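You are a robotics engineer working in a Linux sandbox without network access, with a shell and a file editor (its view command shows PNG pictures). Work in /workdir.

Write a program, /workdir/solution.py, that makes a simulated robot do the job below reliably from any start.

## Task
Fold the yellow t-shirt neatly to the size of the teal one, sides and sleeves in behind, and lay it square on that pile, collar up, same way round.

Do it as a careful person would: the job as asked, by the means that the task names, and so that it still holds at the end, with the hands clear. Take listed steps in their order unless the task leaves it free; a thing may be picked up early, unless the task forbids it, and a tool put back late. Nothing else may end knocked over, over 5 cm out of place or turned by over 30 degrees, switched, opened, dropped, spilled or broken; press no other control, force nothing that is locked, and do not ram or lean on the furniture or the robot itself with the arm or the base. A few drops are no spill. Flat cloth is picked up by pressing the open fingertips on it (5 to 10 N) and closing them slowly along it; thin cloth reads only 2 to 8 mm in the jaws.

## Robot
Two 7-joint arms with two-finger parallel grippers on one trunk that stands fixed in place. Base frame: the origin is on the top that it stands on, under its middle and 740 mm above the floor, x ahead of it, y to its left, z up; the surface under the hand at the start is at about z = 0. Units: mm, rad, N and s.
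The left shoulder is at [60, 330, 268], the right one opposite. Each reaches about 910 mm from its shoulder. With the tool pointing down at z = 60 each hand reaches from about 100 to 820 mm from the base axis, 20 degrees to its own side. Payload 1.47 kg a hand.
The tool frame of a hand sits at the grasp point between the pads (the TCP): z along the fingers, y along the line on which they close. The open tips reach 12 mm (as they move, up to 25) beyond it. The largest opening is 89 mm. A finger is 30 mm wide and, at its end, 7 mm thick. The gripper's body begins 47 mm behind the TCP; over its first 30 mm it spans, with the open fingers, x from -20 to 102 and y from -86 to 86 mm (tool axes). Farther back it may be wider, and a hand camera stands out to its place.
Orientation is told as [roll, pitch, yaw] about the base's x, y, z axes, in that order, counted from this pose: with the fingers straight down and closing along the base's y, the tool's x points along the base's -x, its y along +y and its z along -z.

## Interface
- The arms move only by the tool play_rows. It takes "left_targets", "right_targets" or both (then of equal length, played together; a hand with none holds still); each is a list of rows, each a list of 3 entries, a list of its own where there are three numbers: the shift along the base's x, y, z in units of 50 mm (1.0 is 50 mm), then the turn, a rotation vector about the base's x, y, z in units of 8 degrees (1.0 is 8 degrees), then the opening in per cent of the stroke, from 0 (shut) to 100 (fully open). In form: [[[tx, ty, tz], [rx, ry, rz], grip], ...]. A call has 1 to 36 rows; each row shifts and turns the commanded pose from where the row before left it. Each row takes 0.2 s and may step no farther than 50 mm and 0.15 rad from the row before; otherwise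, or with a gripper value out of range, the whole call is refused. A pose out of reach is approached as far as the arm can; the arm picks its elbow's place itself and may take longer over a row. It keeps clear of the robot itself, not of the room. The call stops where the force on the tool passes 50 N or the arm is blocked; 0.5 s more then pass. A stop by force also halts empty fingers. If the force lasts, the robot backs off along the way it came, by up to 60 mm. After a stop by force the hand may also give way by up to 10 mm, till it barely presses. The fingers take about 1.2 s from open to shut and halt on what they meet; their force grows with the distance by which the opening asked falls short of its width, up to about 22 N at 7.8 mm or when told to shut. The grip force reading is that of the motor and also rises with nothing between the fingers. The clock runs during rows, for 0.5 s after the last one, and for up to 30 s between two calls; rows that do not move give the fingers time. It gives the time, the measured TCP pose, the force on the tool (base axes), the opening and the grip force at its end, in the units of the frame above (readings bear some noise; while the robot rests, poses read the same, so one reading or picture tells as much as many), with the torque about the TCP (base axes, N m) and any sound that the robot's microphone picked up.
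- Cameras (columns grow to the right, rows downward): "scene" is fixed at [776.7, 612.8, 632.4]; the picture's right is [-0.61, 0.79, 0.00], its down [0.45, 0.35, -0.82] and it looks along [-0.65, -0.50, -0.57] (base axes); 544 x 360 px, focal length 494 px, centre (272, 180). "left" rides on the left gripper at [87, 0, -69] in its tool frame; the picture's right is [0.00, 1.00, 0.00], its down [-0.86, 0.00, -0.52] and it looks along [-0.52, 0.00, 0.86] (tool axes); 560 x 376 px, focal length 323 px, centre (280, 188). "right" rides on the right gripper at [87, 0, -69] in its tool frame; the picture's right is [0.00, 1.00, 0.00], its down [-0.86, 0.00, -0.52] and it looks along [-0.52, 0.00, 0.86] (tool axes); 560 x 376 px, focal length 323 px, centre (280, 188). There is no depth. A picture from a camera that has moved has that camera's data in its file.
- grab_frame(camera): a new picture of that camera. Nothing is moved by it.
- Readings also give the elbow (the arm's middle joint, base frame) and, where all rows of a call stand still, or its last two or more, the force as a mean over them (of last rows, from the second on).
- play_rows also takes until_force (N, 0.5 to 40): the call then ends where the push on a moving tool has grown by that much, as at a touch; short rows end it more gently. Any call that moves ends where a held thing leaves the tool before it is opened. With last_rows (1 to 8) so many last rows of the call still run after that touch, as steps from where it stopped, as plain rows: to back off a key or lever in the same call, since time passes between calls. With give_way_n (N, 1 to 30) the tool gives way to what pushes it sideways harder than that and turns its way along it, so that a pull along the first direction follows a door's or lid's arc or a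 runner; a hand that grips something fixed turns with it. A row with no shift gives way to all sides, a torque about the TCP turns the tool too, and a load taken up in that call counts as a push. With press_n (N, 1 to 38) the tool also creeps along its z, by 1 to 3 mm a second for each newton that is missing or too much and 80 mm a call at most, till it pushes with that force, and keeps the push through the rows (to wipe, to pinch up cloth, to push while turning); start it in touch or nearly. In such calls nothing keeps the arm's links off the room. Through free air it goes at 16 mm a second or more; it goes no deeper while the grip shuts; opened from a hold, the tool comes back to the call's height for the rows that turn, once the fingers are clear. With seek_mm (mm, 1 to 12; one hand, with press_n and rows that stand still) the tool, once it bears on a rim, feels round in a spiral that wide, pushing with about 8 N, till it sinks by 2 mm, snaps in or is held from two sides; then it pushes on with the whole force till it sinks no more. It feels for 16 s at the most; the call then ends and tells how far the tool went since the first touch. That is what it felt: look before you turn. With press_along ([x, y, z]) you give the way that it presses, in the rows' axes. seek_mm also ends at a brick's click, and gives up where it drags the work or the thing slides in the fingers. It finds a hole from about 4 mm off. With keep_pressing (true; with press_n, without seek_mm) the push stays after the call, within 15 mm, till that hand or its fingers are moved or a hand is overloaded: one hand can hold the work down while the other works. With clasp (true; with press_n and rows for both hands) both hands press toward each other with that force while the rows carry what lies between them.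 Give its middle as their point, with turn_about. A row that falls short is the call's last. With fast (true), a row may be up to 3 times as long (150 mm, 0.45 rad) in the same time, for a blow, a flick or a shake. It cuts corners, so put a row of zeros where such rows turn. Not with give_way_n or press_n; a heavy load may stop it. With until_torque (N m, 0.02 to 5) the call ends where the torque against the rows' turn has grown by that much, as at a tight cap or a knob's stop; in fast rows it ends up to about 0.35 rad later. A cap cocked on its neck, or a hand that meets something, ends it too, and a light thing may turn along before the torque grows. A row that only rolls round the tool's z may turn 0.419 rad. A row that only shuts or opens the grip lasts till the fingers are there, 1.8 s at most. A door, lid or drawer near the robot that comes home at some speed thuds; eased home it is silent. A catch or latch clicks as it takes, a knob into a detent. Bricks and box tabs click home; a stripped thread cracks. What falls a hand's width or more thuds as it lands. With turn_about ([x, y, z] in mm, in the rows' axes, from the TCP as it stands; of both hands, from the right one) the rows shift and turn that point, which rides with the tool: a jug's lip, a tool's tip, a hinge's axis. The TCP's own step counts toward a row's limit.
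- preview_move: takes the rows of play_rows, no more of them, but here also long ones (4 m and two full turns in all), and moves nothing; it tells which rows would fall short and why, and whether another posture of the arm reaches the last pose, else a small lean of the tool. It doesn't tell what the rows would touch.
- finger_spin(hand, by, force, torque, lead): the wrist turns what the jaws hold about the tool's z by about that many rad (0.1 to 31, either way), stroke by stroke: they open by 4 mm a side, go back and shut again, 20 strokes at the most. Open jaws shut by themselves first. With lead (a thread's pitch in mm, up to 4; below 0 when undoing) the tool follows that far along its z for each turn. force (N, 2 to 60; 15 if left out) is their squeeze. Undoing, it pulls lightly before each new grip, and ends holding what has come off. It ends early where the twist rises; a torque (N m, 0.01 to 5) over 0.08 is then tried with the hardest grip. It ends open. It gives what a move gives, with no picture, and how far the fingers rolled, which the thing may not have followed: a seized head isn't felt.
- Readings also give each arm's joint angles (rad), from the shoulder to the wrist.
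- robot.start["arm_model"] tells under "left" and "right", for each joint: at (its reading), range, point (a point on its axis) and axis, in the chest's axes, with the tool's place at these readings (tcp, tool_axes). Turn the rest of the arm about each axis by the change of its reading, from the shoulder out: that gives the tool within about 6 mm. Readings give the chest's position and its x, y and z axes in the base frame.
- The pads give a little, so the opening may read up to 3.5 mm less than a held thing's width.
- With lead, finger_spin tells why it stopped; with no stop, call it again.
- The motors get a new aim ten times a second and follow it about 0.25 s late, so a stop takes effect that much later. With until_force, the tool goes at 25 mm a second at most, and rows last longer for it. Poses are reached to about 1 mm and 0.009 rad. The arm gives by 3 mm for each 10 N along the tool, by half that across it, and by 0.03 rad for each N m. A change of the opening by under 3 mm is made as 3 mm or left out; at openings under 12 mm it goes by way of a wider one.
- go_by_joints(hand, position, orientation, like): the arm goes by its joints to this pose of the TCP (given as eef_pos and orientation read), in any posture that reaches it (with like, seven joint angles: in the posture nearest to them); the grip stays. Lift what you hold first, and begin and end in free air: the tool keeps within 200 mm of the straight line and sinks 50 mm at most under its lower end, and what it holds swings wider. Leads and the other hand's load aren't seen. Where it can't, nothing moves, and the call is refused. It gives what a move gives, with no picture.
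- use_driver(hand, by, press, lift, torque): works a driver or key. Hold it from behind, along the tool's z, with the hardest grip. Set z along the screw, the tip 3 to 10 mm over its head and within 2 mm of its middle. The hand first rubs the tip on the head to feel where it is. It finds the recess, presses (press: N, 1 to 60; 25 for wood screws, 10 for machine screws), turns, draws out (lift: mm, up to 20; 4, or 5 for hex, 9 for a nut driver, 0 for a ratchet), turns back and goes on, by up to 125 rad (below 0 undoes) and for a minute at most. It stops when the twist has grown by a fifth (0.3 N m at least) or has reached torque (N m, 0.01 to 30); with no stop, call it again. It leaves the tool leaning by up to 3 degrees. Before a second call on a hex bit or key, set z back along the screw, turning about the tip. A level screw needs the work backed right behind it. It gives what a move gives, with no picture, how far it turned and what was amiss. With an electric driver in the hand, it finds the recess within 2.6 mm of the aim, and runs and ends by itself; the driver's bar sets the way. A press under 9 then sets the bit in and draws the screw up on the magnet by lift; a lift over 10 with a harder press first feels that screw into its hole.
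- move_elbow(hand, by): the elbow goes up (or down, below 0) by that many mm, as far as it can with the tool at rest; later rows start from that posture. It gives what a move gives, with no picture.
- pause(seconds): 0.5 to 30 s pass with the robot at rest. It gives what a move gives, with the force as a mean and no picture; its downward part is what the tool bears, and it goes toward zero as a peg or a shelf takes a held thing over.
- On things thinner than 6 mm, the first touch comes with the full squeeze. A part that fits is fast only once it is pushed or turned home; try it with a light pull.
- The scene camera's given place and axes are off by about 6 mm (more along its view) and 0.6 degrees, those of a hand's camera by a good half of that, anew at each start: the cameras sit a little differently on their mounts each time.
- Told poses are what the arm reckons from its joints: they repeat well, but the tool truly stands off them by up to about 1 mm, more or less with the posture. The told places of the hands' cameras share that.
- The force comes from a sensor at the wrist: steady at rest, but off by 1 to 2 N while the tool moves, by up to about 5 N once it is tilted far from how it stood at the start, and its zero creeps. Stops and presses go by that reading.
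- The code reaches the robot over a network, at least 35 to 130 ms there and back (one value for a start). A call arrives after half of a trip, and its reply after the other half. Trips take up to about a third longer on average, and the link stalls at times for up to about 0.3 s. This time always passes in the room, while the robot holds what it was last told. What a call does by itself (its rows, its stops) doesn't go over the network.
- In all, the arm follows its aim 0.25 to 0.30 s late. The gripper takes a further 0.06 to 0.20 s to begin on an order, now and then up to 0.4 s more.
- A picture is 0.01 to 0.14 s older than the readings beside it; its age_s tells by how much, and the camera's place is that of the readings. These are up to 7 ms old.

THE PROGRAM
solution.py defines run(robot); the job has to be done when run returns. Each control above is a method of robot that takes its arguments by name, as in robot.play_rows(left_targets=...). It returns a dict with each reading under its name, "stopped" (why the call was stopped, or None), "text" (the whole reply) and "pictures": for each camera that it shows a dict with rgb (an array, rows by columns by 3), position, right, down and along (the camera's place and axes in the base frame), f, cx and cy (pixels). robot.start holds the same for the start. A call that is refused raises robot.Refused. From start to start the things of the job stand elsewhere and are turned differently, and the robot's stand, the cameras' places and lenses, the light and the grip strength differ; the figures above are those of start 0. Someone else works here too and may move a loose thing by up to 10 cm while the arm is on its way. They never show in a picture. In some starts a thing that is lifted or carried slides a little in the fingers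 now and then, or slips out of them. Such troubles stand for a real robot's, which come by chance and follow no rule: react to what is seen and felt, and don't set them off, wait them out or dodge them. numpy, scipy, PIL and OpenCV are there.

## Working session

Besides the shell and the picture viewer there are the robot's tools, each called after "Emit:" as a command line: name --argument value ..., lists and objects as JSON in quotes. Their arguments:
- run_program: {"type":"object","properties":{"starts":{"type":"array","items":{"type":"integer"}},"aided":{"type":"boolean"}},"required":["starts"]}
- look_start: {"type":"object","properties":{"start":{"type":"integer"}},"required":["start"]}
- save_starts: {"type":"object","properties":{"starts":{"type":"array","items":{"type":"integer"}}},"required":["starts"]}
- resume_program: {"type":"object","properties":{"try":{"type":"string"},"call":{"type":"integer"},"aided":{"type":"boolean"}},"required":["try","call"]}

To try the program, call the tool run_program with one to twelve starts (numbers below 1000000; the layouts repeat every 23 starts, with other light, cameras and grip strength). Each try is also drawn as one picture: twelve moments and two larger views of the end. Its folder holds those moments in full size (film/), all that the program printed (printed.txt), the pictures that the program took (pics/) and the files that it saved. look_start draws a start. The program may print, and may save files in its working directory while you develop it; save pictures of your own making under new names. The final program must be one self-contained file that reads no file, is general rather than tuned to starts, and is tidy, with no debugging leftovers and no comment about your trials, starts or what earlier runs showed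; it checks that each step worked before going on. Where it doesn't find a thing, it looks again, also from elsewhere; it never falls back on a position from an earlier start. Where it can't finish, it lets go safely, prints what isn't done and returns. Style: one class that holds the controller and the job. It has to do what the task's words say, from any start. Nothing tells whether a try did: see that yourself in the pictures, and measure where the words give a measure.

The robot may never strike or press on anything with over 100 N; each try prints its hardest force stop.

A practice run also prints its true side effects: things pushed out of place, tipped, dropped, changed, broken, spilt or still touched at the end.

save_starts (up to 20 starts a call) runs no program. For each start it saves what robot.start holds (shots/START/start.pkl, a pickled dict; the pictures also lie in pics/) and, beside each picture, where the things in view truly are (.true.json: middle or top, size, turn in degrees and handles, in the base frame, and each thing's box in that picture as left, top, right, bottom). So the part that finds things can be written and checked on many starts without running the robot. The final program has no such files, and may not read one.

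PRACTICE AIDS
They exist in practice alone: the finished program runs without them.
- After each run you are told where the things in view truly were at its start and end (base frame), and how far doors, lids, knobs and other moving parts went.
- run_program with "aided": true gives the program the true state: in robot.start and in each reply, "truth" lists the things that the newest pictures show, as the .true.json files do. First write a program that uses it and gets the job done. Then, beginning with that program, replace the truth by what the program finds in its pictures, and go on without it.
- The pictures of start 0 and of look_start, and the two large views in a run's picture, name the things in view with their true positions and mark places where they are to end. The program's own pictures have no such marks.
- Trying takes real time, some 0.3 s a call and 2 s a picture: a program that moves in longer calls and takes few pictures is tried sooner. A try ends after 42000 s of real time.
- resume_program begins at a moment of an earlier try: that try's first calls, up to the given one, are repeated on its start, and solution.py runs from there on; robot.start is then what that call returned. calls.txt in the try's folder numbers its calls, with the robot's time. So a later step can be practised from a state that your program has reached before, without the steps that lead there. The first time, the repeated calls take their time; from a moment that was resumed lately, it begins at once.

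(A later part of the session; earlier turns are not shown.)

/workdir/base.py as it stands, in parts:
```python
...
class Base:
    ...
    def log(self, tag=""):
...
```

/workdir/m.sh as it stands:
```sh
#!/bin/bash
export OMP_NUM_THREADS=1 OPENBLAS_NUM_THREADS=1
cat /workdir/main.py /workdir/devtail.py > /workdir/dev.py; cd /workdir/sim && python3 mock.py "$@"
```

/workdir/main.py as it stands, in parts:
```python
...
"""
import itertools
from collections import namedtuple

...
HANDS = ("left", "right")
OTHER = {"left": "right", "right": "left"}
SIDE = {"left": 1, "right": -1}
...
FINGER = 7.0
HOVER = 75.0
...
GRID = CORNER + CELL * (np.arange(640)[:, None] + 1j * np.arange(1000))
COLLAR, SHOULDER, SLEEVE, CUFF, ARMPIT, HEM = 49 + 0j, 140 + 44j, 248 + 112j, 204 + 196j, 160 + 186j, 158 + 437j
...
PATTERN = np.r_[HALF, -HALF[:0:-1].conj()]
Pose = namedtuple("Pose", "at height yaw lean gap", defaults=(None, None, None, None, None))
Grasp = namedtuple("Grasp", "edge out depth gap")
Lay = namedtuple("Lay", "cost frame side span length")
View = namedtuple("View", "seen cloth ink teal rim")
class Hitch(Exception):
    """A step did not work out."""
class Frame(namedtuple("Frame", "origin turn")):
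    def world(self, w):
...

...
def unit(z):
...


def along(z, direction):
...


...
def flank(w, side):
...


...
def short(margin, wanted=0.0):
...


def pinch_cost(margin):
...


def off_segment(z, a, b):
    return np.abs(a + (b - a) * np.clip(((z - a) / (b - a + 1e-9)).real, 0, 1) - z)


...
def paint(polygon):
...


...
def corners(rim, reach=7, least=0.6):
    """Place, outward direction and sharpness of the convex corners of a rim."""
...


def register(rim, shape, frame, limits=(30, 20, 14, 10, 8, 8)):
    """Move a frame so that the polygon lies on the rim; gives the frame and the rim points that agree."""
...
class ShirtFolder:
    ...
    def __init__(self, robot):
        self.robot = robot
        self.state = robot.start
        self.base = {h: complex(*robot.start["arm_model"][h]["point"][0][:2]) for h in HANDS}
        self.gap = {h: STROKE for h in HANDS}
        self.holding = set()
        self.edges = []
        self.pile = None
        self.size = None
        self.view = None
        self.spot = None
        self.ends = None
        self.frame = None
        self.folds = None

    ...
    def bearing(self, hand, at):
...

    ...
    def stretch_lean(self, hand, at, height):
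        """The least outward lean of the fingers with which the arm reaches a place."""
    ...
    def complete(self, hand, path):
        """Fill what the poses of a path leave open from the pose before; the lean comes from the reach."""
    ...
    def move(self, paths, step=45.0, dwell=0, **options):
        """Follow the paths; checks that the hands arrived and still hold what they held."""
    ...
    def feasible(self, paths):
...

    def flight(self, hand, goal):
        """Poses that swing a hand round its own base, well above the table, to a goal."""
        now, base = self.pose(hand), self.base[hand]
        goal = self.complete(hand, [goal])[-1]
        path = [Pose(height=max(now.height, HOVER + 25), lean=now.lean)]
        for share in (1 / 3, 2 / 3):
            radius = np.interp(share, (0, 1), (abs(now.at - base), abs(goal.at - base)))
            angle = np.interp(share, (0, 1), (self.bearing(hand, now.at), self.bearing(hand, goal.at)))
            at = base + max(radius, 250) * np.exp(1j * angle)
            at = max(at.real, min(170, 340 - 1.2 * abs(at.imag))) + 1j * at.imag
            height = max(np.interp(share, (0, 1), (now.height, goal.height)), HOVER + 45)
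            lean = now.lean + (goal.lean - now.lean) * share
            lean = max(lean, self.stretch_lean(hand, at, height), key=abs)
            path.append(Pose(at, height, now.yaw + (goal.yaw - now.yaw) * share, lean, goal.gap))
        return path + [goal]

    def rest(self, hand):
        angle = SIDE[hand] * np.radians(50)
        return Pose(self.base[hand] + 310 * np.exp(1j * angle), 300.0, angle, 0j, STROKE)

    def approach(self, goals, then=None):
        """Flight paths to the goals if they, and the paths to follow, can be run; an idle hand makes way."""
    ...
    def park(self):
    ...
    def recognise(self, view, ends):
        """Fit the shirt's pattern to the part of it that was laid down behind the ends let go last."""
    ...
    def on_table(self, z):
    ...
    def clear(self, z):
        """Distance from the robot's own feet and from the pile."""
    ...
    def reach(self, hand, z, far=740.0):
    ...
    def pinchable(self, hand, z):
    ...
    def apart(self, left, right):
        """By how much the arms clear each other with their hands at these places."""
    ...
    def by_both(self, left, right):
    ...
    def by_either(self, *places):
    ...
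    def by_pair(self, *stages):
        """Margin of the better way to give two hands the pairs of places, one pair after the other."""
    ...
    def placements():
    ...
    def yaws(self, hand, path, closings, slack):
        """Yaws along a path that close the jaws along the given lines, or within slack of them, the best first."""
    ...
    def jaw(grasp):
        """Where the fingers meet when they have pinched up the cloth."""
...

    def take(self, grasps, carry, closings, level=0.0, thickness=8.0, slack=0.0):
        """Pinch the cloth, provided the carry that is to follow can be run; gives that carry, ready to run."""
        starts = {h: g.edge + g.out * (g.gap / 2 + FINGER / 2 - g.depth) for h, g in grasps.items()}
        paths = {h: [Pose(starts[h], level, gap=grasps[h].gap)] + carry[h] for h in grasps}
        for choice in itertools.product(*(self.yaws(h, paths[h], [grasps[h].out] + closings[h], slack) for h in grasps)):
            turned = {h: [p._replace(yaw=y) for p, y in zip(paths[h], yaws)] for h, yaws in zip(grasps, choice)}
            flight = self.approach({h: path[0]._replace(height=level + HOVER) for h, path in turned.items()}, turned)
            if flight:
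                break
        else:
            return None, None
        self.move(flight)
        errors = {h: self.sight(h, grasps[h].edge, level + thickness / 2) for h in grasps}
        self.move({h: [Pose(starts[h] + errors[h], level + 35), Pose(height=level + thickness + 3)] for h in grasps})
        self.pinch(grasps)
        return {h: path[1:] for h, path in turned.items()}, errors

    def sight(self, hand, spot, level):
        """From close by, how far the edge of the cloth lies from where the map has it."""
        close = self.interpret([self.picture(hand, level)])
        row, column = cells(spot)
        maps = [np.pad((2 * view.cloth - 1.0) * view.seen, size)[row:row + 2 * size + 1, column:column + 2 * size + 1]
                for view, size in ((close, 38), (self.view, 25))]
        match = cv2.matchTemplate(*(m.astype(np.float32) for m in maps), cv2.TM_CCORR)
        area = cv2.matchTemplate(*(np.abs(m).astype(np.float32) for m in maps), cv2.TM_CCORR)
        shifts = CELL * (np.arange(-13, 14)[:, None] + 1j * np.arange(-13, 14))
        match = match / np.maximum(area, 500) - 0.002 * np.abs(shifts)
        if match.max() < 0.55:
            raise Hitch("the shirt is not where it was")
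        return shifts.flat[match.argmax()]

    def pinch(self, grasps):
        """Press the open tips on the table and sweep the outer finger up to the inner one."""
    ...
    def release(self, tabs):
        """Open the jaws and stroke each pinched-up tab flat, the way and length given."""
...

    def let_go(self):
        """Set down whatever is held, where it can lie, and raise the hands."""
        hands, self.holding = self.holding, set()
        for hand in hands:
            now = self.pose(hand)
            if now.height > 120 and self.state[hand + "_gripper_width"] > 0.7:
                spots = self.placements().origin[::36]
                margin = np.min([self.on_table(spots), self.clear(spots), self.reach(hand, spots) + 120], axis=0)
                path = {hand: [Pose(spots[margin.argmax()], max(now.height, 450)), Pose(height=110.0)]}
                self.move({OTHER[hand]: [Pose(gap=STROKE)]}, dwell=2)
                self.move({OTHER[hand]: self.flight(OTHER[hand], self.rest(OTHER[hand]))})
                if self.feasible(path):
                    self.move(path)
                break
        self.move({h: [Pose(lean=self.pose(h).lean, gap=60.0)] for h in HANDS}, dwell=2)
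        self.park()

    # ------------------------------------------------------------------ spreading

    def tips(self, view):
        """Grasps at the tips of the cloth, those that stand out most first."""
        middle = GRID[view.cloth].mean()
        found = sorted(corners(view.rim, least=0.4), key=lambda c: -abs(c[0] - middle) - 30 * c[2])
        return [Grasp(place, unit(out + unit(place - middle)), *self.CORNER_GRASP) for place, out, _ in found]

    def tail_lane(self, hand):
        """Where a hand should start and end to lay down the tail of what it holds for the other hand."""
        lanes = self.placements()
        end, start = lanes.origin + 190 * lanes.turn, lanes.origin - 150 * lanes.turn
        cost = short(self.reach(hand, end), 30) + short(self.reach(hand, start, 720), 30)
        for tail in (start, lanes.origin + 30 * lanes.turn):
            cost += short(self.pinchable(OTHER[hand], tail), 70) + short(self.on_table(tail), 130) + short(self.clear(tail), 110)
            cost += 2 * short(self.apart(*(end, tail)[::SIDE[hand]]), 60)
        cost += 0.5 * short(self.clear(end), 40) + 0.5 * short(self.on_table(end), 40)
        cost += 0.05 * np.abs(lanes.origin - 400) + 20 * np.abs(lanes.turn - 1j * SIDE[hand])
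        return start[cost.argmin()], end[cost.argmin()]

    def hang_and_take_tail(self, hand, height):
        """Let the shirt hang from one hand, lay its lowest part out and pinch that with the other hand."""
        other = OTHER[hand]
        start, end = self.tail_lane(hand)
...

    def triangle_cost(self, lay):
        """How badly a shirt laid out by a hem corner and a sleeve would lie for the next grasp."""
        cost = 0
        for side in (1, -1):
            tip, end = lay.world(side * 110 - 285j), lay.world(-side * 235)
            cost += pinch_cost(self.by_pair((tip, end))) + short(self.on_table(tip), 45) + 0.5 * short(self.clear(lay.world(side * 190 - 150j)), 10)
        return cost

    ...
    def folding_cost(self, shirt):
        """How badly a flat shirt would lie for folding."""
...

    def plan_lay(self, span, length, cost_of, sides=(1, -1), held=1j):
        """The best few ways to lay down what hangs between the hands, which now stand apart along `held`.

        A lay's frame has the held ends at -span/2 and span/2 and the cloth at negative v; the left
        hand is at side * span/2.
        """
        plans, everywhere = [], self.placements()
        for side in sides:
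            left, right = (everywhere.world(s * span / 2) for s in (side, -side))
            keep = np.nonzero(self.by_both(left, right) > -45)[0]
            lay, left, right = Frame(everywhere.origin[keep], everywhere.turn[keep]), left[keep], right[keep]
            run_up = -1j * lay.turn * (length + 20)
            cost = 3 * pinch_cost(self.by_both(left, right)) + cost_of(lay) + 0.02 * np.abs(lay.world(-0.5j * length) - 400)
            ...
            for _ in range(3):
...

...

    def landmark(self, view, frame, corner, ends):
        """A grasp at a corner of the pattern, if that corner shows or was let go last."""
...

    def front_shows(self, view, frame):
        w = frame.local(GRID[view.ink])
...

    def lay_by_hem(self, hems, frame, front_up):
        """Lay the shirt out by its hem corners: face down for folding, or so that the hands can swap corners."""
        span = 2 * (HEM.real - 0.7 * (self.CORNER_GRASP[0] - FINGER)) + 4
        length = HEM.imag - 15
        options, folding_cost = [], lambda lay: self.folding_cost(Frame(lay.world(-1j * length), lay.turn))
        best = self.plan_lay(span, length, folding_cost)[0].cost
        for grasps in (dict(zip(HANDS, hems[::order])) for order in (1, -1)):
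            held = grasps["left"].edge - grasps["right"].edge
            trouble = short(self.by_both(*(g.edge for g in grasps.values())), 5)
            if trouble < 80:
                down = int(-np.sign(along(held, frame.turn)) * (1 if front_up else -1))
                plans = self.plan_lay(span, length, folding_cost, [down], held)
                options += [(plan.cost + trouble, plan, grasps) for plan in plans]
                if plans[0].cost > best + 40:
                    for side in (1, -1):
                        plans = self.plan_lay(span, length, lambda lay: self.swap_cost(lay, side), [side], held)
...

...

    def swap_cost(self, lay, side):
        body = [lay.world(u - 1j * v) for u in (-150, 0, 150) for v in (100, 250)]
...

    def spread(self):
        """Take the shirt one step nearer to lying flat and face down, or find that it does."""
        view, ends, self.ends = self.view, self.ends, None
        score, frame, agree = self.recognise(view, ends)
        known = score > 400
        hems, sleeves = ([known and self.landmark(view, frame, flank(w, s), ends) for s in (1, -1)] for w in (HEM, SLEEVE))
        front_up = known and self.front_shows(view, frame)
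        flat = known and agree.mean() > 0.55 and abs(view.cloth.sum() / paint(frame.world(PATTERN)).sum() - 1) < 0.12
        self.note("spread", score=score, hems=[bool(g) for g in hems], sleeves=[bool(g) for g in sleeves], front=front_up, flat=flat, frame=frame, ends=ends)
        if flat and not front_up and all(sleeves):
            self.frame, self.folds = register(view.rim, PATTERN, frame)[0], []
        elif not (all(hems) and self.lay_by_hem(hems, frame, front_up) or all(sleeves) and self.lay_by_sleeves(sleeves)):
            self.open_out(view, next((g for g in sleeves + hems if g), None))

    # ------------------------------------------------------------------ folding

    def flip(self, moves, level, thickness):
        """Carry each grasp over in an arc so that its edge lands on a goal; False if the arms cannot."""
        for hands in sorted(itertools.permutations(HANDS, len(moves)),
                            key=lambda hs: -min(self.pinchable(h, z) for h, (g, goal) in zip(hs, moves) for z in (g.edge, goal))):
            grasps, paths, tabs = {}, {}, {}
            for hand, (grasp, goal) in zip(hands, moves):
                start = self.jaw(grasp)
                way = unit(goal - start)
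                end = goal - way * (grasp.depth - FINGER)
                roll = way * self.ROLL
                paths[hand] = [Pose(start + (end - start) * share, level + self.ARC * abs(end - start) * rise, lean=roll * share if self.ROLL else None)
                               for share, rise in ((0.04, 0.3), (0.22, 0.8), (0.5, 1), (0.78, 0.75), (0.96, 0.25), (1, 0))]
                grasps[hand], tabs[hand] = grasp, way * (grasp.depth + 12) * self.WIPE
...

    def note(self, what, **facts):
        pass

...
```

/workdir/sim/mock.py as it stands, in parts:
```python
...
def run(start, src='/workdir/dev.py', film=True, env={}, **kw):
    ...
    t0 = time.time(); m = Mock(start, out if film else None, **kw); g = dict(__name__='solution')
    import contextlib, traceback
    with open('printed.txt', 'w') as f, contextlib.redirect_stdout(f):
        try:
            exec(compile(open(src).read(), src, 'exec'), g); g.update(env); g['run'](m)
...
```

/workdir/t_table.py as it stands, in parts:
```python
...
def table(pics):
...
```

```bash
cd /workdir && kill -- -$(cat /tmp/bash_jobs.1000/b5372c4d4c91/pid); for s in 2 14 3; do echo == $s; grep -E "NOTE|plan|preview" /tmp/mock/start$s/log.txt | cut -c1-190 | head -40; done; python3 sheet.py 6 300 $(ls /tmp/mock/start2/note*.png | head -12) $(ls /tmp/mock/start14/note*.png | head -12) $(ls /tmp/mock/start3/note*.png | head -6)
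```

```text
== 2
NOTE 1 spread score=-2796.0 hems=[0.0, 0.0] sleeves=[0.0, 0.0] front=0.0 flat=0.0 ends=None at (218-332j) 82
  #30 preview open_out/hang_and_take_tail/take/approach/feasible: would fall short: row 4 (the arm would meet the other arm)
  #31 preview open_out/hang_and_take_tail/take/approach/feasible: would fall short: row 7 (the arm would meet the other arm)
  #35 preview open_out/hang_and_take_tail/take/approach/feasible: would fall short: row 4 (the arm would meet the other arm)
  #36 preview open_out/hang_and_take_tail/take/approach/feasible: would fall short: row 7 (the arm would meet the other arm)
NOTE 2 hitch the lowest tip of the shirt cannot be taken 
NOTE 3 hitch the shirt is not where it was 
NOTE 4 spread score=-1608.0 hems=[0.0, 0.0] sleeves=[0.0, 0.0] front=0.0 flat=0.0 ends=None at (591+249j) 57
  plan span 460 () cost 4 at (615+135j) way -0 side -1
NOTE 5 hitch the cloth slipped from the left hand 
NOTE 6 spread score=-2784.0 hems=[0.0, 0.0] sleeves=[0.0, 0.0] front=0.0 flat=0.0 ends=None at (483+394j) -60
  plan span 460 () cost 4 at (615+135j) way -0 side -1
NOTE 7 hitch the held thing left the left tool 
NOTE 8 spread score=-1768.0 hems=[0.0, 0.0] sleeves=[0.0, 0.0] front=0.0 flat=0.0 ends=None at (851+134j) 171
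  plan span 460 () cost 3 at (615+135j) way -0 side -1
NOTE 9 spread score=328.0 hems=[0.0, 0.0] sleeves=[0.0, 0.0] front=0.0 flat=0.0 ends=[(615+335.3j), (615-65.3j)] at (581+316j) -55
  plan span 460 () cost 3 at (315+195j) way 150 side 1
NOTE 10 spread score=280.0 hems=[0.0, 0.0] sleeves=[0.0, 0.0] front=0.0 flat=0.0 ends=[(415.2+368.5j), (214.8+21.5j)] at (437+149j) 156
  plan span 460 () cost 4 at (345-135j) way -140 side 1
NOTE 11 spread score=68.0 hems=[0.0, 0.0] sleeves=[0.0, 0.0] front=0.0 flat=0.0 ends=[(216.2+18.6j), (473.9-288.5j)] at (341-236j) 150
  plan span 460 () cost 3 at (615+150j) way -0 side -1
NOTE 12 hitch the cloth slipped from the left hand 
NOTE 13 spread score=-2972.0 hems=[0.0, 0.0] sleeves=[0.0, 0.0] front=0.0 flat=0.0 ends=None at (700+281j) -145
  #346 preview open_out/hang_and_take_tail/take/approach/feasible: would fall short: row 4 (the arm would meet the other arm)
  #347 preview open_out/hang_and_take_tail/take/approach/feasible: would fall short: row 4 (the arm would meet the other arm)
  #351 preview open_out/hang_and_take_tail/take/approach/feasible: would fall short: row 4 (the arm would meet the other arm)
  #352 preview open_out/hang_and_take_tail/take/approach/feasible: would fall short: row 4 (the arm would meet the other arm)
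NOTE 14 hitch the lowest tip of the shirt cannot be taken 
NOTE 15 spread score=-2776.0 hems=[0.0, 0.0] sleeves=[0.0, 0.0] front=0.0 flat=0.0 ends=None at (769+369j) 159
  #380 preview open_out/hang_and_take_tail/take/approach/feasible: would fall short: row 4 (the arm would meet the other arm)
  #381 preview open_out/hang_and_take_tail/take/approach/feasible: would fall short: row 4 (the arm would meet the other arm)
  #385 preview open_out/hang_and_take_tail/take/approach/feasible: would fall short: row 4 (the arm would meet the other arm)
  #386 preview open_out/hang_and_take_tail/take/approach/feasible: would fall short: row 7 (the arm would meet the other arm)
NOTE 16 hitch the lowest tip of the shirt cannot be taken 
NOTE 17 spread score=-2720.0 hems=[0.0, 0.0] sleeves=[0.0, 0.0] front=0.0 flat=0.0 ends=None at (519+359j) 71
  #411 preview open_out/hang_and_take_tail/take/approach/feasible: would fall short: row 4 (the arm would meet the other arm)
  #412 preview open_out/hang_and_take_tail/take/approach/feasible: would fall short: row 7 (the arm would meet the other arm)
  #416 preview open_out/hang_and_take_tail/take/approach/feasible: would fall short: row 4 (the arm would meet the other arm)
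  #417 preview open_out/hang_and_take_tail/take/approach/feasible: would fall short: row 7 (the arm would meet the other arm)
NOTE 18 hitch the lowest tip of the shirt cannot be taken 
== 14
NOTE 1 spread score=-2104.0 hems=[0.0, 0.0] sleeves=[0.0, 0.0] front=0.0 flat=0.0 ends=None at (428+245j) 16
  plan span 460 () cost 1 at (510+30j) way 20 side -1
NOTE 2 hitch the held thing left the left tool 
NOTE 3 spread score=-2208.0 hems=[0.0, 0.0] sleeves=[0.0, 0.0] front=0.0 flat=0.0 ends=None at (364+67j) -28
  plan span 460 () cost 1 at (555+0j) way 10 side -1
NOTE 4 hitch the held thing left the left tool 
NOTE 5 spread score=-2196.0 hems=[0.0, 0.0] sleeves=[0.0, 0.0] front=0.0 flat=0.0 ends=None at (345+16j) -22
  plan span 460 () cost 1 at (300+120j) way 150 side 1
NOTE 6 hitch the held thing left the left tool 
NOTE 7 spread score=-2536.0 hems=[0.0, 0.0] sleeves=[0.0, 0.0] front=0.0 flat=0.0 ends=None at (553+193j) -122
  plan span 460 () cost 0 at (570+0j) way -0 side -1
NOTE 8 spread score=136.0 hems=[0.0, 0.0] sleeves=[0.0, 0.0] front=0.0 flat=0.0 ends=[(570+200.4j), (570-200.3j)] at (852-225j) 133
  plan span 460 () cost 0 at (570+0j) way -0 side -1
NOTE 9 spread score=248.0 hems=[0.0, 0.0] sleeves=[0.0, 0.0] front=0.0 flat=0.0 ends=[(570+200.3j), (570-200.3j)] at (446+86j) -17
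  plan span 460 () cost 2 at (300+120j) way 150 side 1
NOTE 10 hitch the held thing left the left tool 
NOTE 11 spread score=-2544.0 hems=[0.0, 0.0] sleeves=[0.0, 0.0] front=0.0 flat=0.0 ends=None at (482+91j) -63
  plan span 460 () cost 1 at (555+0j) way 10 side -1
  #311 preview step/spread/open_out/<genexpr>/lay_out/feasible: would fall short: row 1 (the arm would meet the other arm)
  #312 preview step/spread/open_out/<genexpr>/lay_out/feasible: would fall short: row 1 (the arm would meet the other arm)
  #313 preview step/spread/open_out/<genexpr>/lay_out/feasible: would fall short: row 1 (the arm would meet the other arm)
  #314 preview step/spread/open_out/<genexpr>/lay_out/feasible: would fall short: row 1 (the arm would meet the other arm)
  #315 preview step/spread/open_out/<genexpr>/lay_out/feasible: would fall short: row 1 (the arm would meet the other arm)
  #316 preview step/spread/open_out/<genexpr>/lay_out/feasible: would fall short: row 1 (the arm would meet the other arm)
NOTE 12 hitch there is no room to lay the shirt out 
NOTE 13 spread score=-2872.0 hems=[0.0, 0.0] sleeves=[0.0, 0.0] front=0.0 flat=0.0 ends=None at (698-229j) 139
== 3
NOTE 1 spread score=-2780.0 hems=[0.0, 0.0] sleeves=[0.0, 0.0] front=0.0 flat=0.0 ends=None at (136+192j) -11
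  #30 preview open_out/hang_and_take_tail/take/approach/feasible: would fall short: row 4 (the arm would meet the other arm)
  #31 preview open_out/hang_and_take_tail/take/approach/feasible: would fall short: row 7 (the arm would meet the other arm)
  #35 preview open_out/hang_and_take_tail/take/approach/feasible: would fall short: row 4 (the arm would meet the other arm)
  #36 preview open_out/hang_and_take_tail/take/approach/feasible: would fall short: row 7 (the arm would meet the other arm)
NOTE 2 hitch the lowest tip of the shirt cannot be taken 
NOTE 3 hitch the shirt is not where it was 
NOTE 4 spread score=-2524.0 hems=[0.0, 0.0] sleeves=[0.0, 0.0] front=0.0 flat=0.0 ends=None at (450+566j) -37
  plan span 460 () cost 3 at (585+60j) way -10 side -1
NOTE 5 spread score=432.0 hems=[1.0, 1.0] sleeves=[0.0, 0.0] front=0.0 flat=0.0 ends=[(619.7+257.2j), (550.2-137.3j)] at (854+193j) -162
  plan span 282 () cost 15 at (585+0j) way -30 side -1
  plan span 282 ([1],) cost 20 at (300+195j) way 160 side 1
NOTE 6 spread score=316.0 hems=[0.0, 0.0] sleeves=[0.0, 0.0] front=0.0 flat=0.0 ends=[(348.3+327.6j), (251.8+62.4j)] at (106+294j) -21
  plan span 460 () cost 3 at (330+195j) way 150 side 1
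  #160 preview step/spread/open_out/<genexpr>/lay_out/feasible: would fall short: row 3 (the arm would meet the other arm)
  #161 preview step/spread/open_out/<genexpr>/lay_out/feasible: would fall short: row 3 (the arm would meet the other arm)
  #162 preview step/spread/open_out/<genexpr>/lay_out/feasible: would fall short: row 3 (the arm would meet the other arm)
  #163 preview step/spread/open_out/<genexpr>/lay_out/feasible: would fall short: row 3 (the arm would meet the other arm)
  #164 preview step/spread/open_out/<genexpr>/lay_out/feasible: would fall short: row 3 (the arm would meet the other arm)
  #165 preview step/spread/open_out/<genexpr>/lay_out/feasible: would fall short: row 3 (the arm would meet the other arm)
NOTE 7 hitch there is no room to lay the shirt out 
NOTE 8 spread score=-2360.0 hems=[0.0, 0.0] sleeves=[0.0, 0.0] front=0.0 flat=0.0 ends=None at (398+342j) -14
  plan span 460 () cost 3 at (330+195j) way 150 side 1
  #209 preview step/spread/open_out/<genexpr>/lay_out/feasible: would fall short: row 3 (the arm would meet the other arm)
  #210 preview step/spread/open_out/<genexpr>/lay_out/feasible: would fall short: row 3 (the arm would meet the other arm)
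  #211 preview step/spread/open_out/<genexpr>/lay_out/feasible: would fall short: row 3 (the arm would meet the other arm)
NOTE 9 hitch the held thing left the left tool 
NOTE 10 spread score=-2392.0 hems=[0.0, 0.0] sleeves=[0.0, 0.0] front=0.0 flat=0.0 ends=None at (748+90j) 146
  plan span 460 () cost 3 at (585+60j) way -10 side -1
  #256 preview step/spread/open_out/<genexpr>/lay_out/feasible: would fall short: row 1 (the arm would meet the other arm)
  #257 preview step/spread/open_out/<genexpr>/lay_out/feasible: would fall short: row 1 (the arm would meet the other arm)
  #258 preview step/spread/open_out/<genexpr>/lay_out/feasible: would fall short: row 1 (the arm would meet the other arm)
  #259 preview step/spread/open_out/<genexpr>/lay_out/feasible: would fall short: row 1 (the arm would meet the other arm)
  #260 preview step/spread/open_out/<genexpr>/lay_out/feasible: would fall short: row 1 (the arm would meet the other arm)
  #261 preview step/spread/open_out/<genexpr>/lay_out/feasible: would fall short: row 1 (the arm would meet the other arm)
NOTE 11 hitch there is no room to lay the shirt out 
NOTE 12 end 
```

View /tmp/s.png

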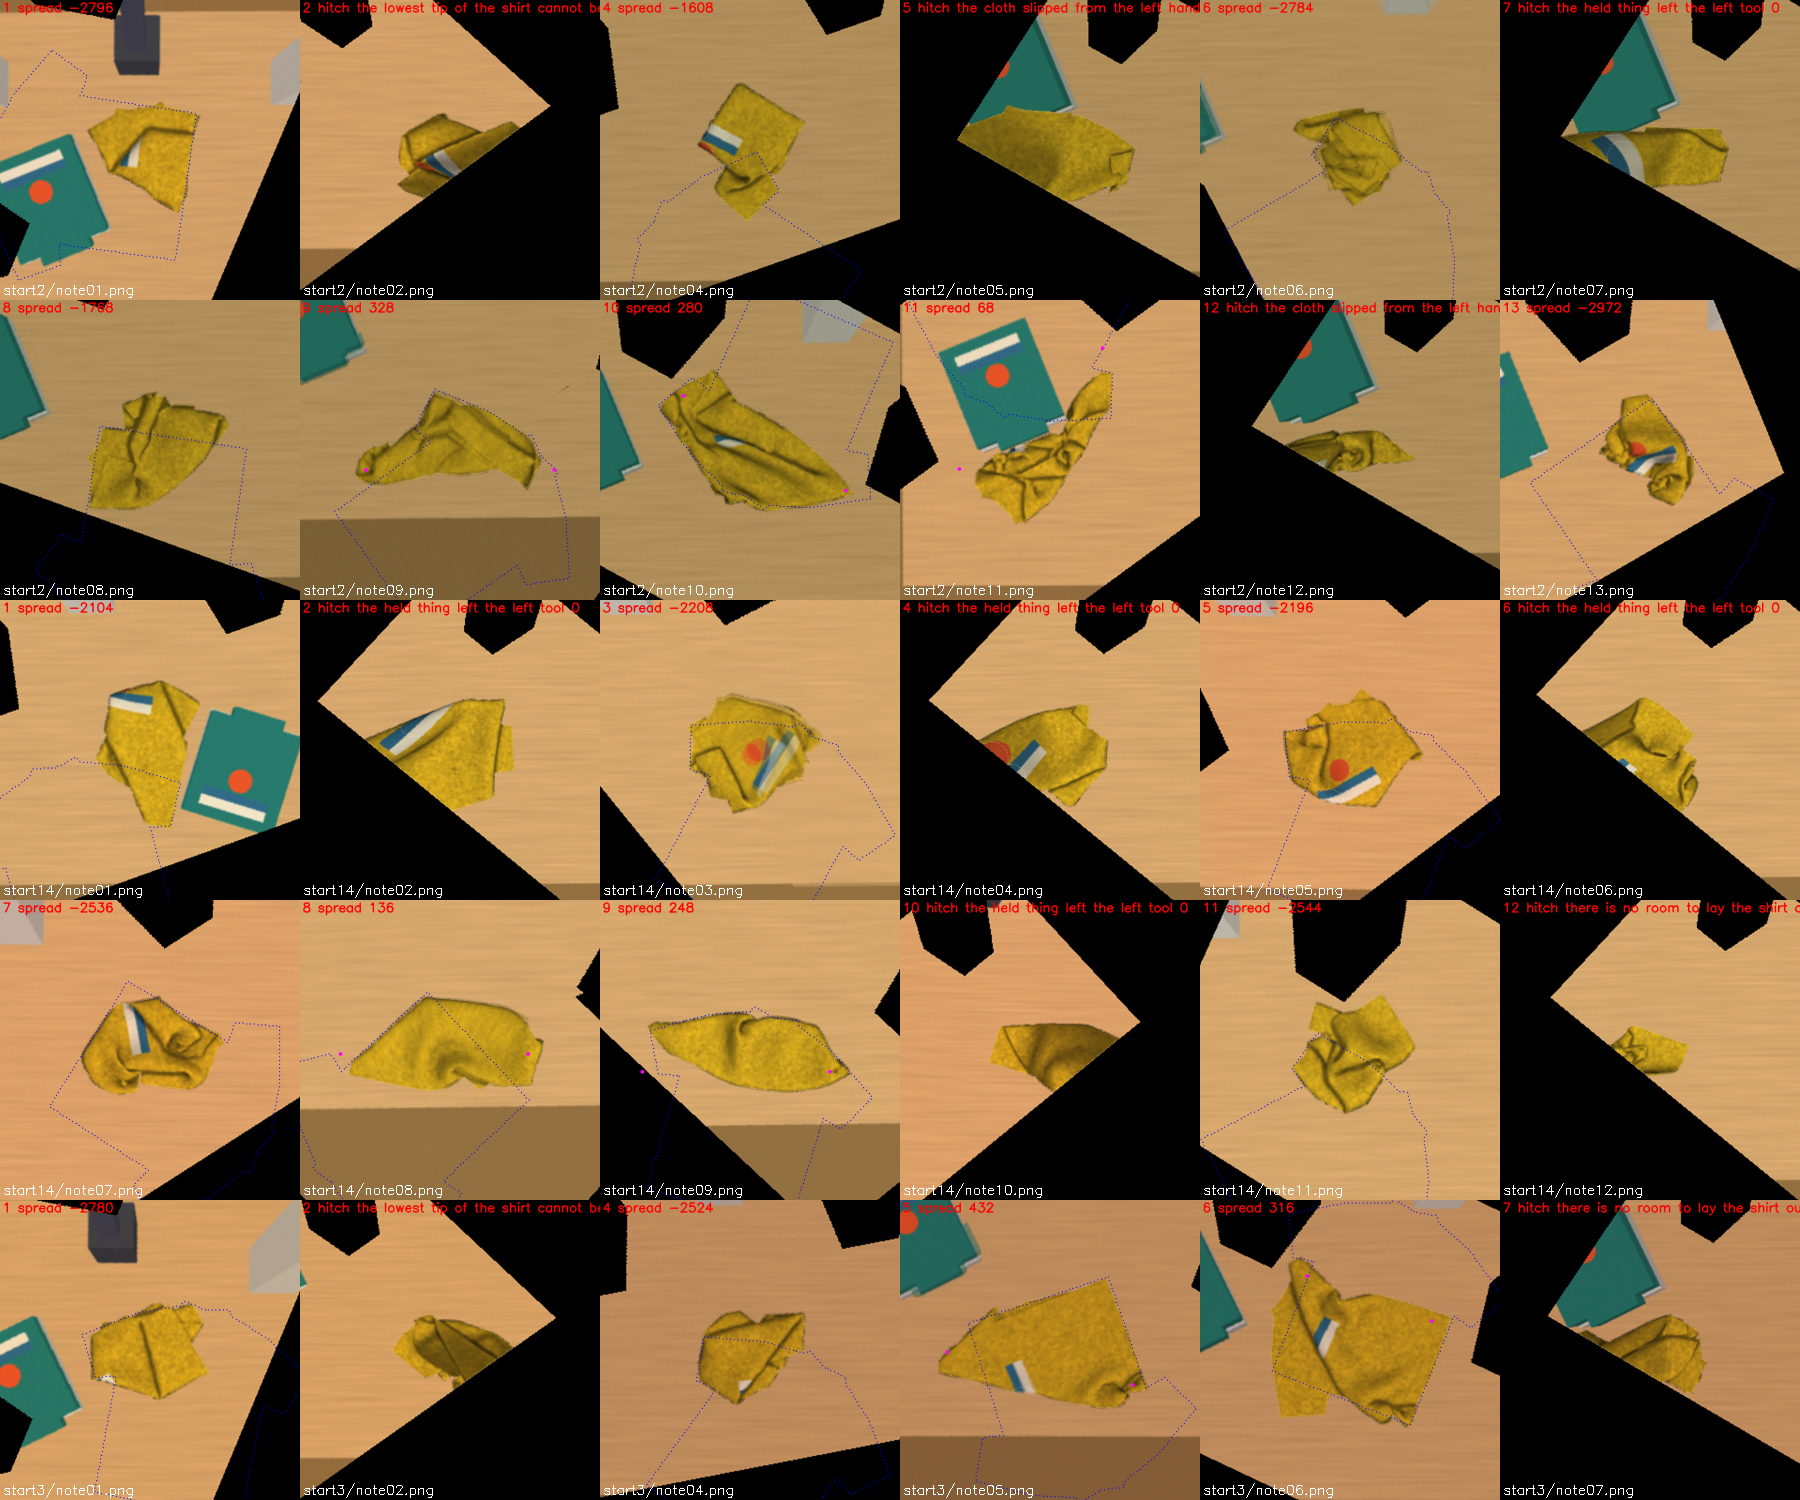

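```bash
cd /workdir && cat > ed.py <<'E'
class Ed:
    def __init__(s, f='/workdir/main.py'): s.f=f; s.s=open(f).read()
    def sub(s,a,b):
        assert a in s.s, a
        s.s=s.s.replace(a,b)
    def block(s,a,b,new):
        i=s.s.index(a); j=s.s.index(b,i); s.s=s.s[:i]+new+s.s[j:]
    def save(s): open(s.f,'w').write(s.s)
E
python3 - <<'E'
from ed import Ed
e=Ed()
e.block("    def let_go(","    def triangle_cost(",'''    def let_go(self):
        """Lay down whatever still hangs from a hand, open the jaws and raise the hands."""
        held = [h for h in self.holding if self.state[h + "_gripper_width"] > 0.7 and self.pose(h).height > 70]
        self.holding = set(held[:1])
        free = [h for h in HANDS if h not in self.holding]
        with contextlib.suppress(Hitch):
            self.move({h: [Pose(lean=self.pose(h).lean, gap=45.0)] for h in free}, dwell=2)
            for hand in held[:1]:
                self.move({OTHER[hand]: self.flight(OTHER[hand], self.rest(OTHER[hand]))})
                self.draw_out(hand)
        self.holding = set()
        with contextlib.suppress(Hitch):
            self.move({h: [Pose(lean=self.pose(h).lean, gap=45.0)] for h in HANDS}, dwell=2)
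            self.park()

    # ------------------------------------------------------------------ spreading

    def tip_grasp(self, tip):
        inner = GRID[self.view.cloth & (np.abs(GRID - tip) < 45)].mean()
        return Grasp(tip, unit(tip - inner), *self.CORNER_GRASP)

    def tips(self):
        """Grasps at the tips of the cloth, those that stand out most first."""
        middle = GRID[self.view.cloth].mean()
        found = sorted(corners(self.view.rim, least=0.4), key=lambda c: -abs(c[0] - middle) - 30 * c[2])
        return [self.tip_grasp(place) for place, _, _ in found]

    def lanes(self, hand):
        """The best few strips of table along which a hand can draw out the shirt, each as start and end."""
        lanes = self.placements()
        start, end = lanes.world(-270), lanes.world(270)
        cost = 2 * short(self.reach(hand, start, 700), 20) + 2 * short(self.reach(hand, lanes.origin), 20)
        cost += 2 * pinch_cost(self.pinchable(hand, end)) + 0.02 * np.abs(lanes.origin - 400)
        for length in (300, 400, 500):
            tail = lanes.world(270 - length)
            cost += pinch_cost(self.by_pair((end, tail)) if length > 450 else self.by_either(tail))
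            cost += 0.5 * (short(self.on_table(tail), 110) + short(self.clear(tail), 100))
        cost += 0.5 * (short(self.on_table(start), 60) + short(self.clear(lanes.world(110)), 60))
        return [(start[k], end[k]) for k in best_few(cost, lanes, 4)]

    def draw_out(self, hand, grasp=None):
        """Let the shirt hang from one hand and draw it out on the table; False if the arm cannot."""
        for start, end in self.lanes(hand):
            now = self.pose(hand)
            at = self.jaw(grasp) if grasp else now.at
            path = [Pose(at, 200.0 if grasp else max(now.height, 200))] + self.swing(hand, at, start, (380.0, 500.0))
            path += [Pose(start, 570.0), Pose(start, 520.0), Pose(end + 0.15 * (start - end), 70.0), Pose(end, 10.0)]
            first = grasp.out if grasp else 1j * np.exp(1j * now.yaw)
            closings = [first * unit((p.at - self.base[hand]) / (at - self.base[hand])) for p in path]
            if grasp:
                paths = self.take({hand: grasp}, {hand: path}, {hand: closings}, thickness=22, slack=9.0)[0]
            else:
                twist = np.clip(now.yaw - self.bearing(hand, at), -2.5, 2.5)
                paths = {hand: [p._replace(yaw=self.bearing(hand, p.at) + twist) for p in path]}
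                paths = self.feasible(paths) and paths
            if paths:
                self.move({hand: paths[hand][:4]}, dwell=2)
                self.move({hand: paths[hand][4:]})
                self.ends, self.spot = [end], end + 0.45 * (start - end)
                self.release({hand: 20 * unit(end - start)})
                return True
            if grasp and not self.can_take({hand: grasp}):
                break
        return False

    def open_out(self, wanted):
        """Draw the shirt out by the first of the wanted grasps, or else of its tips, that a hand can get."""
        options = [(g, h) for g in wanted + self.tips() for h in sorted(HANDS, key=lambda h: -self.pinchable(h, g.edge))]
        options.sort(key=lambda o: short(self.pinchable(o[1], o[0].edge), -10) // 15)
        if not any(self.draw_out(hand, grasp) for grasp, hand in options[:8]):
            raise Hitch("no tip of the shirt is in reach")

''')
e.sub("import itertools\n","import contextlib\nimport itertools\n")
e.sub("def off_segment(",'''def best_few(cost, frames, count):
    """Indices of the cheapest frames that differ clearly from one another."""
    cost, found = cost.copy(), []
    for _ in range(count):
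        found.append(cost.argmin())
        cost[np.abs(frames.origin - frames.origin[found[-1]]) + 150 * np.abs(frames.turn - frames.turn[found[-1]]) < 80] = np.inf
    return found


def off_segment(''')
e.block("    def flight(","    def rest(",'''    def swing(self, hand, start, end, heights):
        """Poses at the given heights on the way from one place to another, round the arm's base and the mast."""
        base, poses = self.base[hand], []
        for k, height in enumerate(heights):
            share = (k + 1) / (len(heights) + 1)
            radius = np.interp(share, (0, 1), (abs(start - base), abs(end - base)))
            angle = np.interp(share, (0, 1), (self.bearing(hand, start), self.bearing(hand, end)))
            at = base + max(radius, 250) * np.exp(1j * angle)
            poses.append(Pose(max(at.real, min(170, 340 - 1.2 * abs(at.imag))) + 1j * at.imag, height))
        return poses

    def flight(self, hand, goal):
        """Poses that take a hand to a goal, well above the table."""
        now, goal = self.pose(hand), self.complete(hand, [goal])[-1]
        path, shares = [Pose(height=max(now.height, HOVER + 25), lean=now.lean)], np.array([1, 2]) / 3
        heights = np.maximum(now.height + (goal.height - now.height) * shares, HOVER + 45)
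        for share, pose in zip(shares, self.swing(hand, now.at, goal.at, heights)):
            lean = max(now.lean + (goal.lean - now.lean) * share, self.stretch_lean(hand, *pose[:2]), key=abs)
            path.append(pose._replace(yaw=now.yaw + (goal.yaw - now.yaw) * share, lean=lean, gap=goal.gap))
        return path + [goal]

''')
e.block("    def take(","    def sight(",'''    def plan_take(self, grasps, carry, closings, level=0.0, slack=0.0):
        """The flight to some grasps and the carry that follows, with yaws that the arms can run, or None."""
        paths = {h: [Pose(g.edge + g.out * (g.gap / 2 + FINGER / 2 - g.depth), level, gap=g.gap)] + carry.get(h, [])
                 for h, g in grasps.items()}
        for choice in itertools.product(*(self.yaws(h, paths[h], [g.out] + closings.get(h, []), slack) for h, g in grasps.items())):
            turned = {h: [p._replace(yaw=y) for p, y in zip(paths[h], yaws)] for h, yaws in zip(grasps, choice)}
            flight = self.approach({h: path[0]._replace(height=level + HOVER) for h, path in turned.items()}, turned)
            if flight:
                return flight, {h: [p._replace(gap=0.0) for p in path[1:]] for h, path in turned.items()}
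        return None

    def can_take(self, grasps):
        return self.plan_take(grasps, {}, {}) is not None

    def take(self, grasps, carry, closings, level=0.0, thickness=8.0, slack=0.0):
        """Pinch the cloth, provided the carry that is to follow can be run; gives that carry and the map's errors."""
        plan = self.plan_take(grasps, carry, closings, level, slack)
        if plan is None:
            return None, None
        flight, carry = plan
        self.move(flight)
        errors = {h: self.sight(h, grasps[h].edge, level + thickness / 2) for h in grasps}
        self.move({h: [Pose(flight[h][-1].at + errors[h], level + 35), Pose(height=level + thickness + 3)] for h in grasps})
        self.pinch(grasps)
        return carry, errors

''')
e.block("    def plan_lay(","    def landmark(",'''    def plan_lay(self, grasps, span, length, cost_of, sides=(1, -1)):
        """The best few ways to lay down the shirt when it hangs from two grasps.

        A lay's frame has the held ends at -span/2 and span/2 and the cloth at negative v; the left
        hand is at side * span/2.
        """
        plans, everywhere = [], self.placements()
        now = [self.jaw(grasps[h]) for h in HANDS]
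        for side in sides:
            left, right = (everywhere.world(s * span / 2) for s in (side, -side))
            keep = np.nonzero(self.by_both(left, right) > -45)[0]
            lay, left, right = Frame(everywhere.origin[keep], everywhere.turn[keep]), left[keep], right[keep]
            cost = 3 * pinch_cost(self.by_both(left, right)) + cost_of(lay) + 0.02 * np.abs(lay.world(-0.5j * length) - 400)
            left, right = (z - 1j * lay.turn * (length + 20) for z in (left, right))
            cost += 2 * (short(self.reach("left", left, 790)) + short(self.reach("right", right, 790)))
            cost += sum(short(self.apart(*self.between(now, (left, right), share)), 50) for share in (0.35, 0.7, 1))
            cost += 4 * np.abs(np.angle((left - right) / (now[0] - now[1]))) + short(self.by_both(*now), 5)
            plans += [Lay(cost[k], grasps, Frame(lay.origin[k], lay.turn[k]), side, span, length) for k in best_few(cost, lay, 3)]
        return sorted(plans, key=lambda plan: plan.cost)

    @staticmethod
    def between(start, end, share):
        """A pair of places part of the way from one pair to another."""
        middle = (sum(start) + (sum(end) - sum(start)) * share) / 2
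        a, b = start[0] - start[1], end[0] - end[1]
        half = (np.abs(a) + (np.abs(b) - np.abs(a)) * share) / 2 * np.exp(1j * (np.angle(a) + (np.angle(b) - np.angle(a)) * share))
        return middle + half, middle - half

    def lay_out(self, plan, spare=0.0):
        """Lift the shirt by two places, pull the spare length out of it and lay it down; False if the arms cannot."""
        _, grasps, lay, side, span, length = plan
        way, line = 1j * lay.turn, side * lay.turn
        ends = lay.origin + line * (span - spare) / 2 * np.array([1, -1])
        for run_up in np.arange(length + 90, length - 40, -10):
            if min(self.reach(h, end - way * run_up, 780) for h, end in zip(HANDS, ends)) > 15:
                break
        now, paths, closings = [self.jaw(grasps[h]) for h in HANDS], {}, {}
        lifts = [(self.between(now, ends - way * run_up, share), (length + 50) * rise)
                 for share, rise in ((0, 0.3), (0.35, 0.75), (0.7, 1), (1, 1))]
        for k, hand in enumerate(HANDS):
            touch = ends[k] - way * (run_up - 10)
            paths[hand] = [Pose(pair[k], height) for pair, height in lifts]
            paths[hand] += [Pose(touch, length - 20), Pose(touch + way * (length - 90), 70.0), Pose(ends[k] - way * 25, 22.0), Pose(ends[k], 7.0)]
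            closings[hand] = [1j * (pair[0] - pair[1]) for pair, _ in lifts] + [way] * 2 + [way + SIDE[hand] * line] * 2
        paths = self.take(grasps, paths, closings, thickness=12, slack=1.5)[0]
        if not paths:
            return False
        if spare:
            self.move({h: path[:4] for h, path in paths.items()})
            self.move({h: [Pose(path[3].at + SIDE[h] * line * spare * 0.8)] for h, path in paths.items()}, until_force=2.5)
            gain = (abs(self.pose("left").at - self.pose("right").at) - (span - spare) - 8) / 2
            paths = {h: [p._replace(at=p.at + SIDE[h] * line * gain) for p in path[4:]] for h, path in paths.items()}
        self.move(paths)
        self.ends, self.spot = [self.pose(h).at for h in HANDS], lay.world(-0.5j * length)
        self.release({h: way * 30 for h in HANDS})
        return True

    def pairings(self, pair):
        """The ways to give two grasps to the two hands that look possible."""
        ways = [dict(zip(HANDS, pair[::order])) for order in (1, -1)]
        return [grasps for grasps in ways if self.by_both(*(g.edge for g in grasps.values())) > -50]

    def lay_by_tips(self, pair, span, length, cost_of):
        plans = [plan for grasps in self.pairings(pair) for plan in self.plan_lay(grasps, span, length, cost_of)]
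        return any(self.lay_out(plan, 40.0) for plan in sorted(plans, key=lambda plan: plan.cost)[:4])

''')
e.sub('"cost frame side span length"','"cost grasps frame side span length"')
e.block("    def landmark(","    def front_shows(",'''    def landmark(self, frame, corner, ends):
        """A grasp at a corner of the pattern, if that corner shows or was let go last."""
        expected, rim = frame.world(corner), self.view.rim
        for end in ends:
            near = rim[np.abs(rim - end) < 75]
            if abs(end - expected) < 95 and len(near):
                out = unit(end - np.mean(ends)) + 0.6 * unit(expected - frame.world(230j))
                return self.tip_grasp(near[np.argmax(along(near, out))])
        for place, out, _ in sorted(corners(rim), key=lambda c: abs(c[0] - expected)):
            if abs(place - expected) < 32 and self.on_table(place) > 8:
                return Grasp(place, out, *self.CORNER_GRASP)
        return None

''')
e.block("    def lay_by_hem(","    def swap_cost(",'''    def lay_by_hem(self, hems, frame, front_up):
        """Lay the shirt out by its hem corners: face down for folding, or so that the hands can swap corners."""
        span, length = 2 * (HEM.real - 0.7 * (self.CORNER_GRASP[0] - FINGER)) + 4, HEM.imag - 15
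        plans = []
        for grasps in self.pairings(hems):
            down = np.sign(along(grasps["left"].edge - grasps["right"].edge, frame.turn)) * (-1 if front_up else 1)
            flat = self.plan_lay(grasps, span, length, lambda lay: self.folding_cost(Frame(lay.world(-1j * length), lay.turn)))
            plans += [plan for plan in flat if plan.side == down]
            if min(plan.cost for plan in plans) > flat[0].cost + 50:
                for side in (1, -1):
                    swaps = self.plan_lay(grasps, span, length, lambda lay: self.swap_cost(lay, side), [side])
                    plans += [plan._replace(cost=plan.cost + flat[0].cost + 30) for plan in swaps]
        return any(self.lay_out(plan) for plan in sorted(plans, key=lambda plan: plan.cost)[:5])

''')
e.block("    def spread(","    # ------------------------------------------------------------------ folding",'''    def spread(self):
        """Take the shirt one step nearer to lying flat and face down, or find that it does."""
        view, ends, self.ends = self.view, self.ends, []
        if len(ends) == 1:
            rim = view.rim
            tail = rim[np.argmax(np.abs(rim - ends[0]))]
            head = rim[np.argmax(np.abs(rim - tail) - np.abs(rim - ends[0]) / 2)]
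            pair, length = [self.tip_grasp(tail), self.tip_grasp(head)], abs(head - tail)
            self.draws += 1
            self.note("drawn", score=length, ends=[head, tail])
            if length > 490 - 25 * self.draws and self.lay_by_tips(pair, length - 40, 310.0, self.triangle_cost):
                self.draws = 0
            else:
                self.open_out(pair[:1])
            return
        score, frame, agree = self.recognise(view, ends)
        known = score > 400
        hems, sleeves = ([known and self.landmark(frame, flank(w, s), ends) for s in (1, -1)] for w in (HEM, SLEEVE))
        front_up = known and self.front_shows(view, frame)
        flat = known and agree.mean() > 0.55 and abs(view.cloth.sum() / paint(frame.world(PATTERN)).sum() - 1) < 0.12
        self.note("spread", score=score, hems=[bool(g) for g in hems], sleeves=[bool(g) for g in sleeves], front=front_up, flat=flat, frame=frame, ends=ends)
        if flat and not front_up and all(sleeves):
            self.frame, self.folds = register(view.rim, PATTERN, frame)[0], []
        elif not (all(hems) and self.lay_by_hem(hems, frame, front_up) or
                  all(sleeves) and self.lay_by_tips(sleeves, 445.0, 330.0, self.hem_cost)):
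            self.open_out([g for g in hems + sleeves if g])

''')
e.sub("        self.ends = None\n","        self.ends = []\n        self.draws = 0\n")
e.save()
e=Ed('devtail.py')
e.block("    def plan_lay(","    def note(",'''    def lay_out(self, p, *a):
        self.log(f"  plan span {p.span:.0f} cost {p.cost:.0f} at {p.frame.origin} way {np.degrees(np.angle(1j * p.frame.turn)):.0f} side {p.side}")
        return super().lay_out(p, *a)

''')
e.save()
E
cat > mm.sh <<'E'
#!/bin/bash
# mm.sh "[starts]" "kw" : mock run with a time limit
timeout 560 /workdir/m.sh "$1" "film=False,$2" 2>&1 | cut -c1-330
E
chmod +x mm.sh; ./mm.sh "[2,3,14,10,11,0]" "env=dict(VARIANT=dict(all=dict(STEPS=12)))"
```

```text
3 L3 FAIL t=357 act=322 prev=39 wall=171 {'edges': [-416.0, -157.0, -269.0, -220.0], 'neck': [-215, -64], 'top': 50, 'red': 0, 'fill': 0.01} | Not done: the yellow shirt does not lie folded on the pile. | []
14 L14 FAIL t=246 act=93 prev=36 wall=45 {'edges': [-19.0, 6.0, -25.0, 55.0], 'neck': [13, 69], 'top': 101, 'red': 0, 'fill': 0.64} | The yellow shirt lies folded on the pile. | []
10 L10 FAIL t=203 act=115 prev=30 wall=53 {'edges': [-34.0, -25.0, 42.0, 96.0], 'neck': [-26, 58], 'top': 82, 'red': 1709, 'fill': 0.68} | The yellow shirt lies folded on the pile. | []
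2 L2 FAIL t=359 act=329 prev=43 wall=506 {'edges': [88.0, 10.0, -140.0, -266.0], 'neck': [72, -82], 'top': 57, 'red': 132, 'fill': 0.29} | Not done: the yellow shirt does not lie folded on the pile. | ['243 the force on the left tool passed 50 N', '243 the force on the left tool passed 50 N', '244 the force on the left tool pass
```

```bash
cd /workdir && for s in 3 11 0; do echo == $s; grep -E "NOTE|preview" /tmp/mock/start$s/log.txt | cut -c1-150 | head -14; done; python3 sheet.py 8 225 $(ls /tmp/mock/start3/note*.png | head -8) $(ls /tmp/mock/start2/note*.png | head -8) $(ls /tmp/mock/start11/note*.png | head -8) $(ls /tmp/mock/start14/note*.png | tail -8)  $(ls /tmp/mock/start10/note*.png | tail -8)
```

```text
== 3
NOTE 1 spread score=-2780.0 hems=[0.0, 0.0] sleeves=[0.0, 0.0] front=0.0 flat=0.0 ends=[] at (136+192j) -11
NOTE 2 drawn score=273.77 ends=[(339.49+374.34j), (281.99+106.68j)]
NOTE 3 drawn score=431.21 ends=[(335.19+386j), (398.28-40.57j)]
NOTE 4 drawn score=470.0 ends=[(329.55+376j), (479.81-69.33j)]
NOTE 5 spread score=232.0 hems=[0.0, 0.0] sleeves=[0.0, 0.0] front=0.0 flat=0.0 ends=[(619.4+254.9j), (550.6-134.8j)] at (420+73j) -7
NOTE 6 drawn score=499.56 ends=[(305.84+401.28j), (559.09-29.33j)]
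NOTE 7 spread score=256.0 hems=[0.0, 0.0] sleeves=[0.0, 0.0] front=0.0 flat=0.0 ends=[(224.9+26j), (495.1-296j)] at (314+84j) -71
NOTE 8 drawn score=494.24 ends=[(334.14+389.38j), (553.61-53.46j)]
NOTE 9 spread score=276.0 hems=[0.0, 0.0] sleeves=[0.0, 0.0] front=0.0 flat=0.0 ends=[(216.1-16.7j), (533.9-283.3j)] at (118-187j) 9
NOTE 10 drawn score=485.13 ends=[(327.98+409.31j), (532.94-30.4j)]
NOTE 11 spread score=172.0 hems=[0.0, 0.0] sleeves=[0.0, 0.0] front=0.0 flat=0.0 ends=[(210.1-11.6j), (539.9-288.3j)] at (474+35j) -115
NOTE 12 drawn score=405.5 ends=[(317.64+346j), (475.56-27.48j)]
== 11
NOTE 1 spread score=-1908.0 hems=[0.0, 0.0] sleeves=[0.0, 0.0] front=0.0 flat=0.0 ends=[] at (748+411j) 167
NOTE 2 drawn score=268.74 ends=[(504.3+292j), (461.62+26.67j)]
NOTE 3 drawn score=374.98 ends=[(515.34+304.44j), (308.52-8.35j)]
NOTE 4 drawn score=358.24 ends=[(430.84+276.17j), (473.44-79.52j)]
NOTE 5 drawn score=313.64 ends=[(497.45+268j), (483.59-45.33j)]
NOTE 6 drawn score=284.29 ends=[(514.21+223.12j), (428.71-48j)]
NOTE 7 drawn score=259.08 ends=[(526.41+293.39j), (328.67+126j)]
NOTE 8 drawn score=244.68 ends=[(487.83+262.11j), (447.81+20.73j)]
NOTE 9 drawn score=262.75 ends=[(511.42+288.58j), (361.45+72.83j)]
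NOTE 10 drawn score=313.55 ends=[(527.46+262j), (327.6+20.4j)]
NOTE 11 spread score=104.0 hems=[0.0, 0.0] sleeves=[0.0, 0.0] front=0.0 flat=0.0 ends=[(495+144.8j), (495-144.8j)] at (689-54j) 100
NOTE 12 hitch the force on the right tool passed 50 N 
NOTE 13 drawn score=193.08 ends=[(364.37+269.46j), (324.2+80.6j)]
== 0
NOTE 1 spread score=-2404.0 hems=[0.0, 0.0] sleeves=[0.0, 0.0] front=0.0 flat=0.0 ends=[] at (586+152j) 135
NOTE 2 hitch the force on the left tool passed 50 N 
NOTE 3 drawn score=248.58 ends=[(571.02+314.98j), (376.67+160j)]
```

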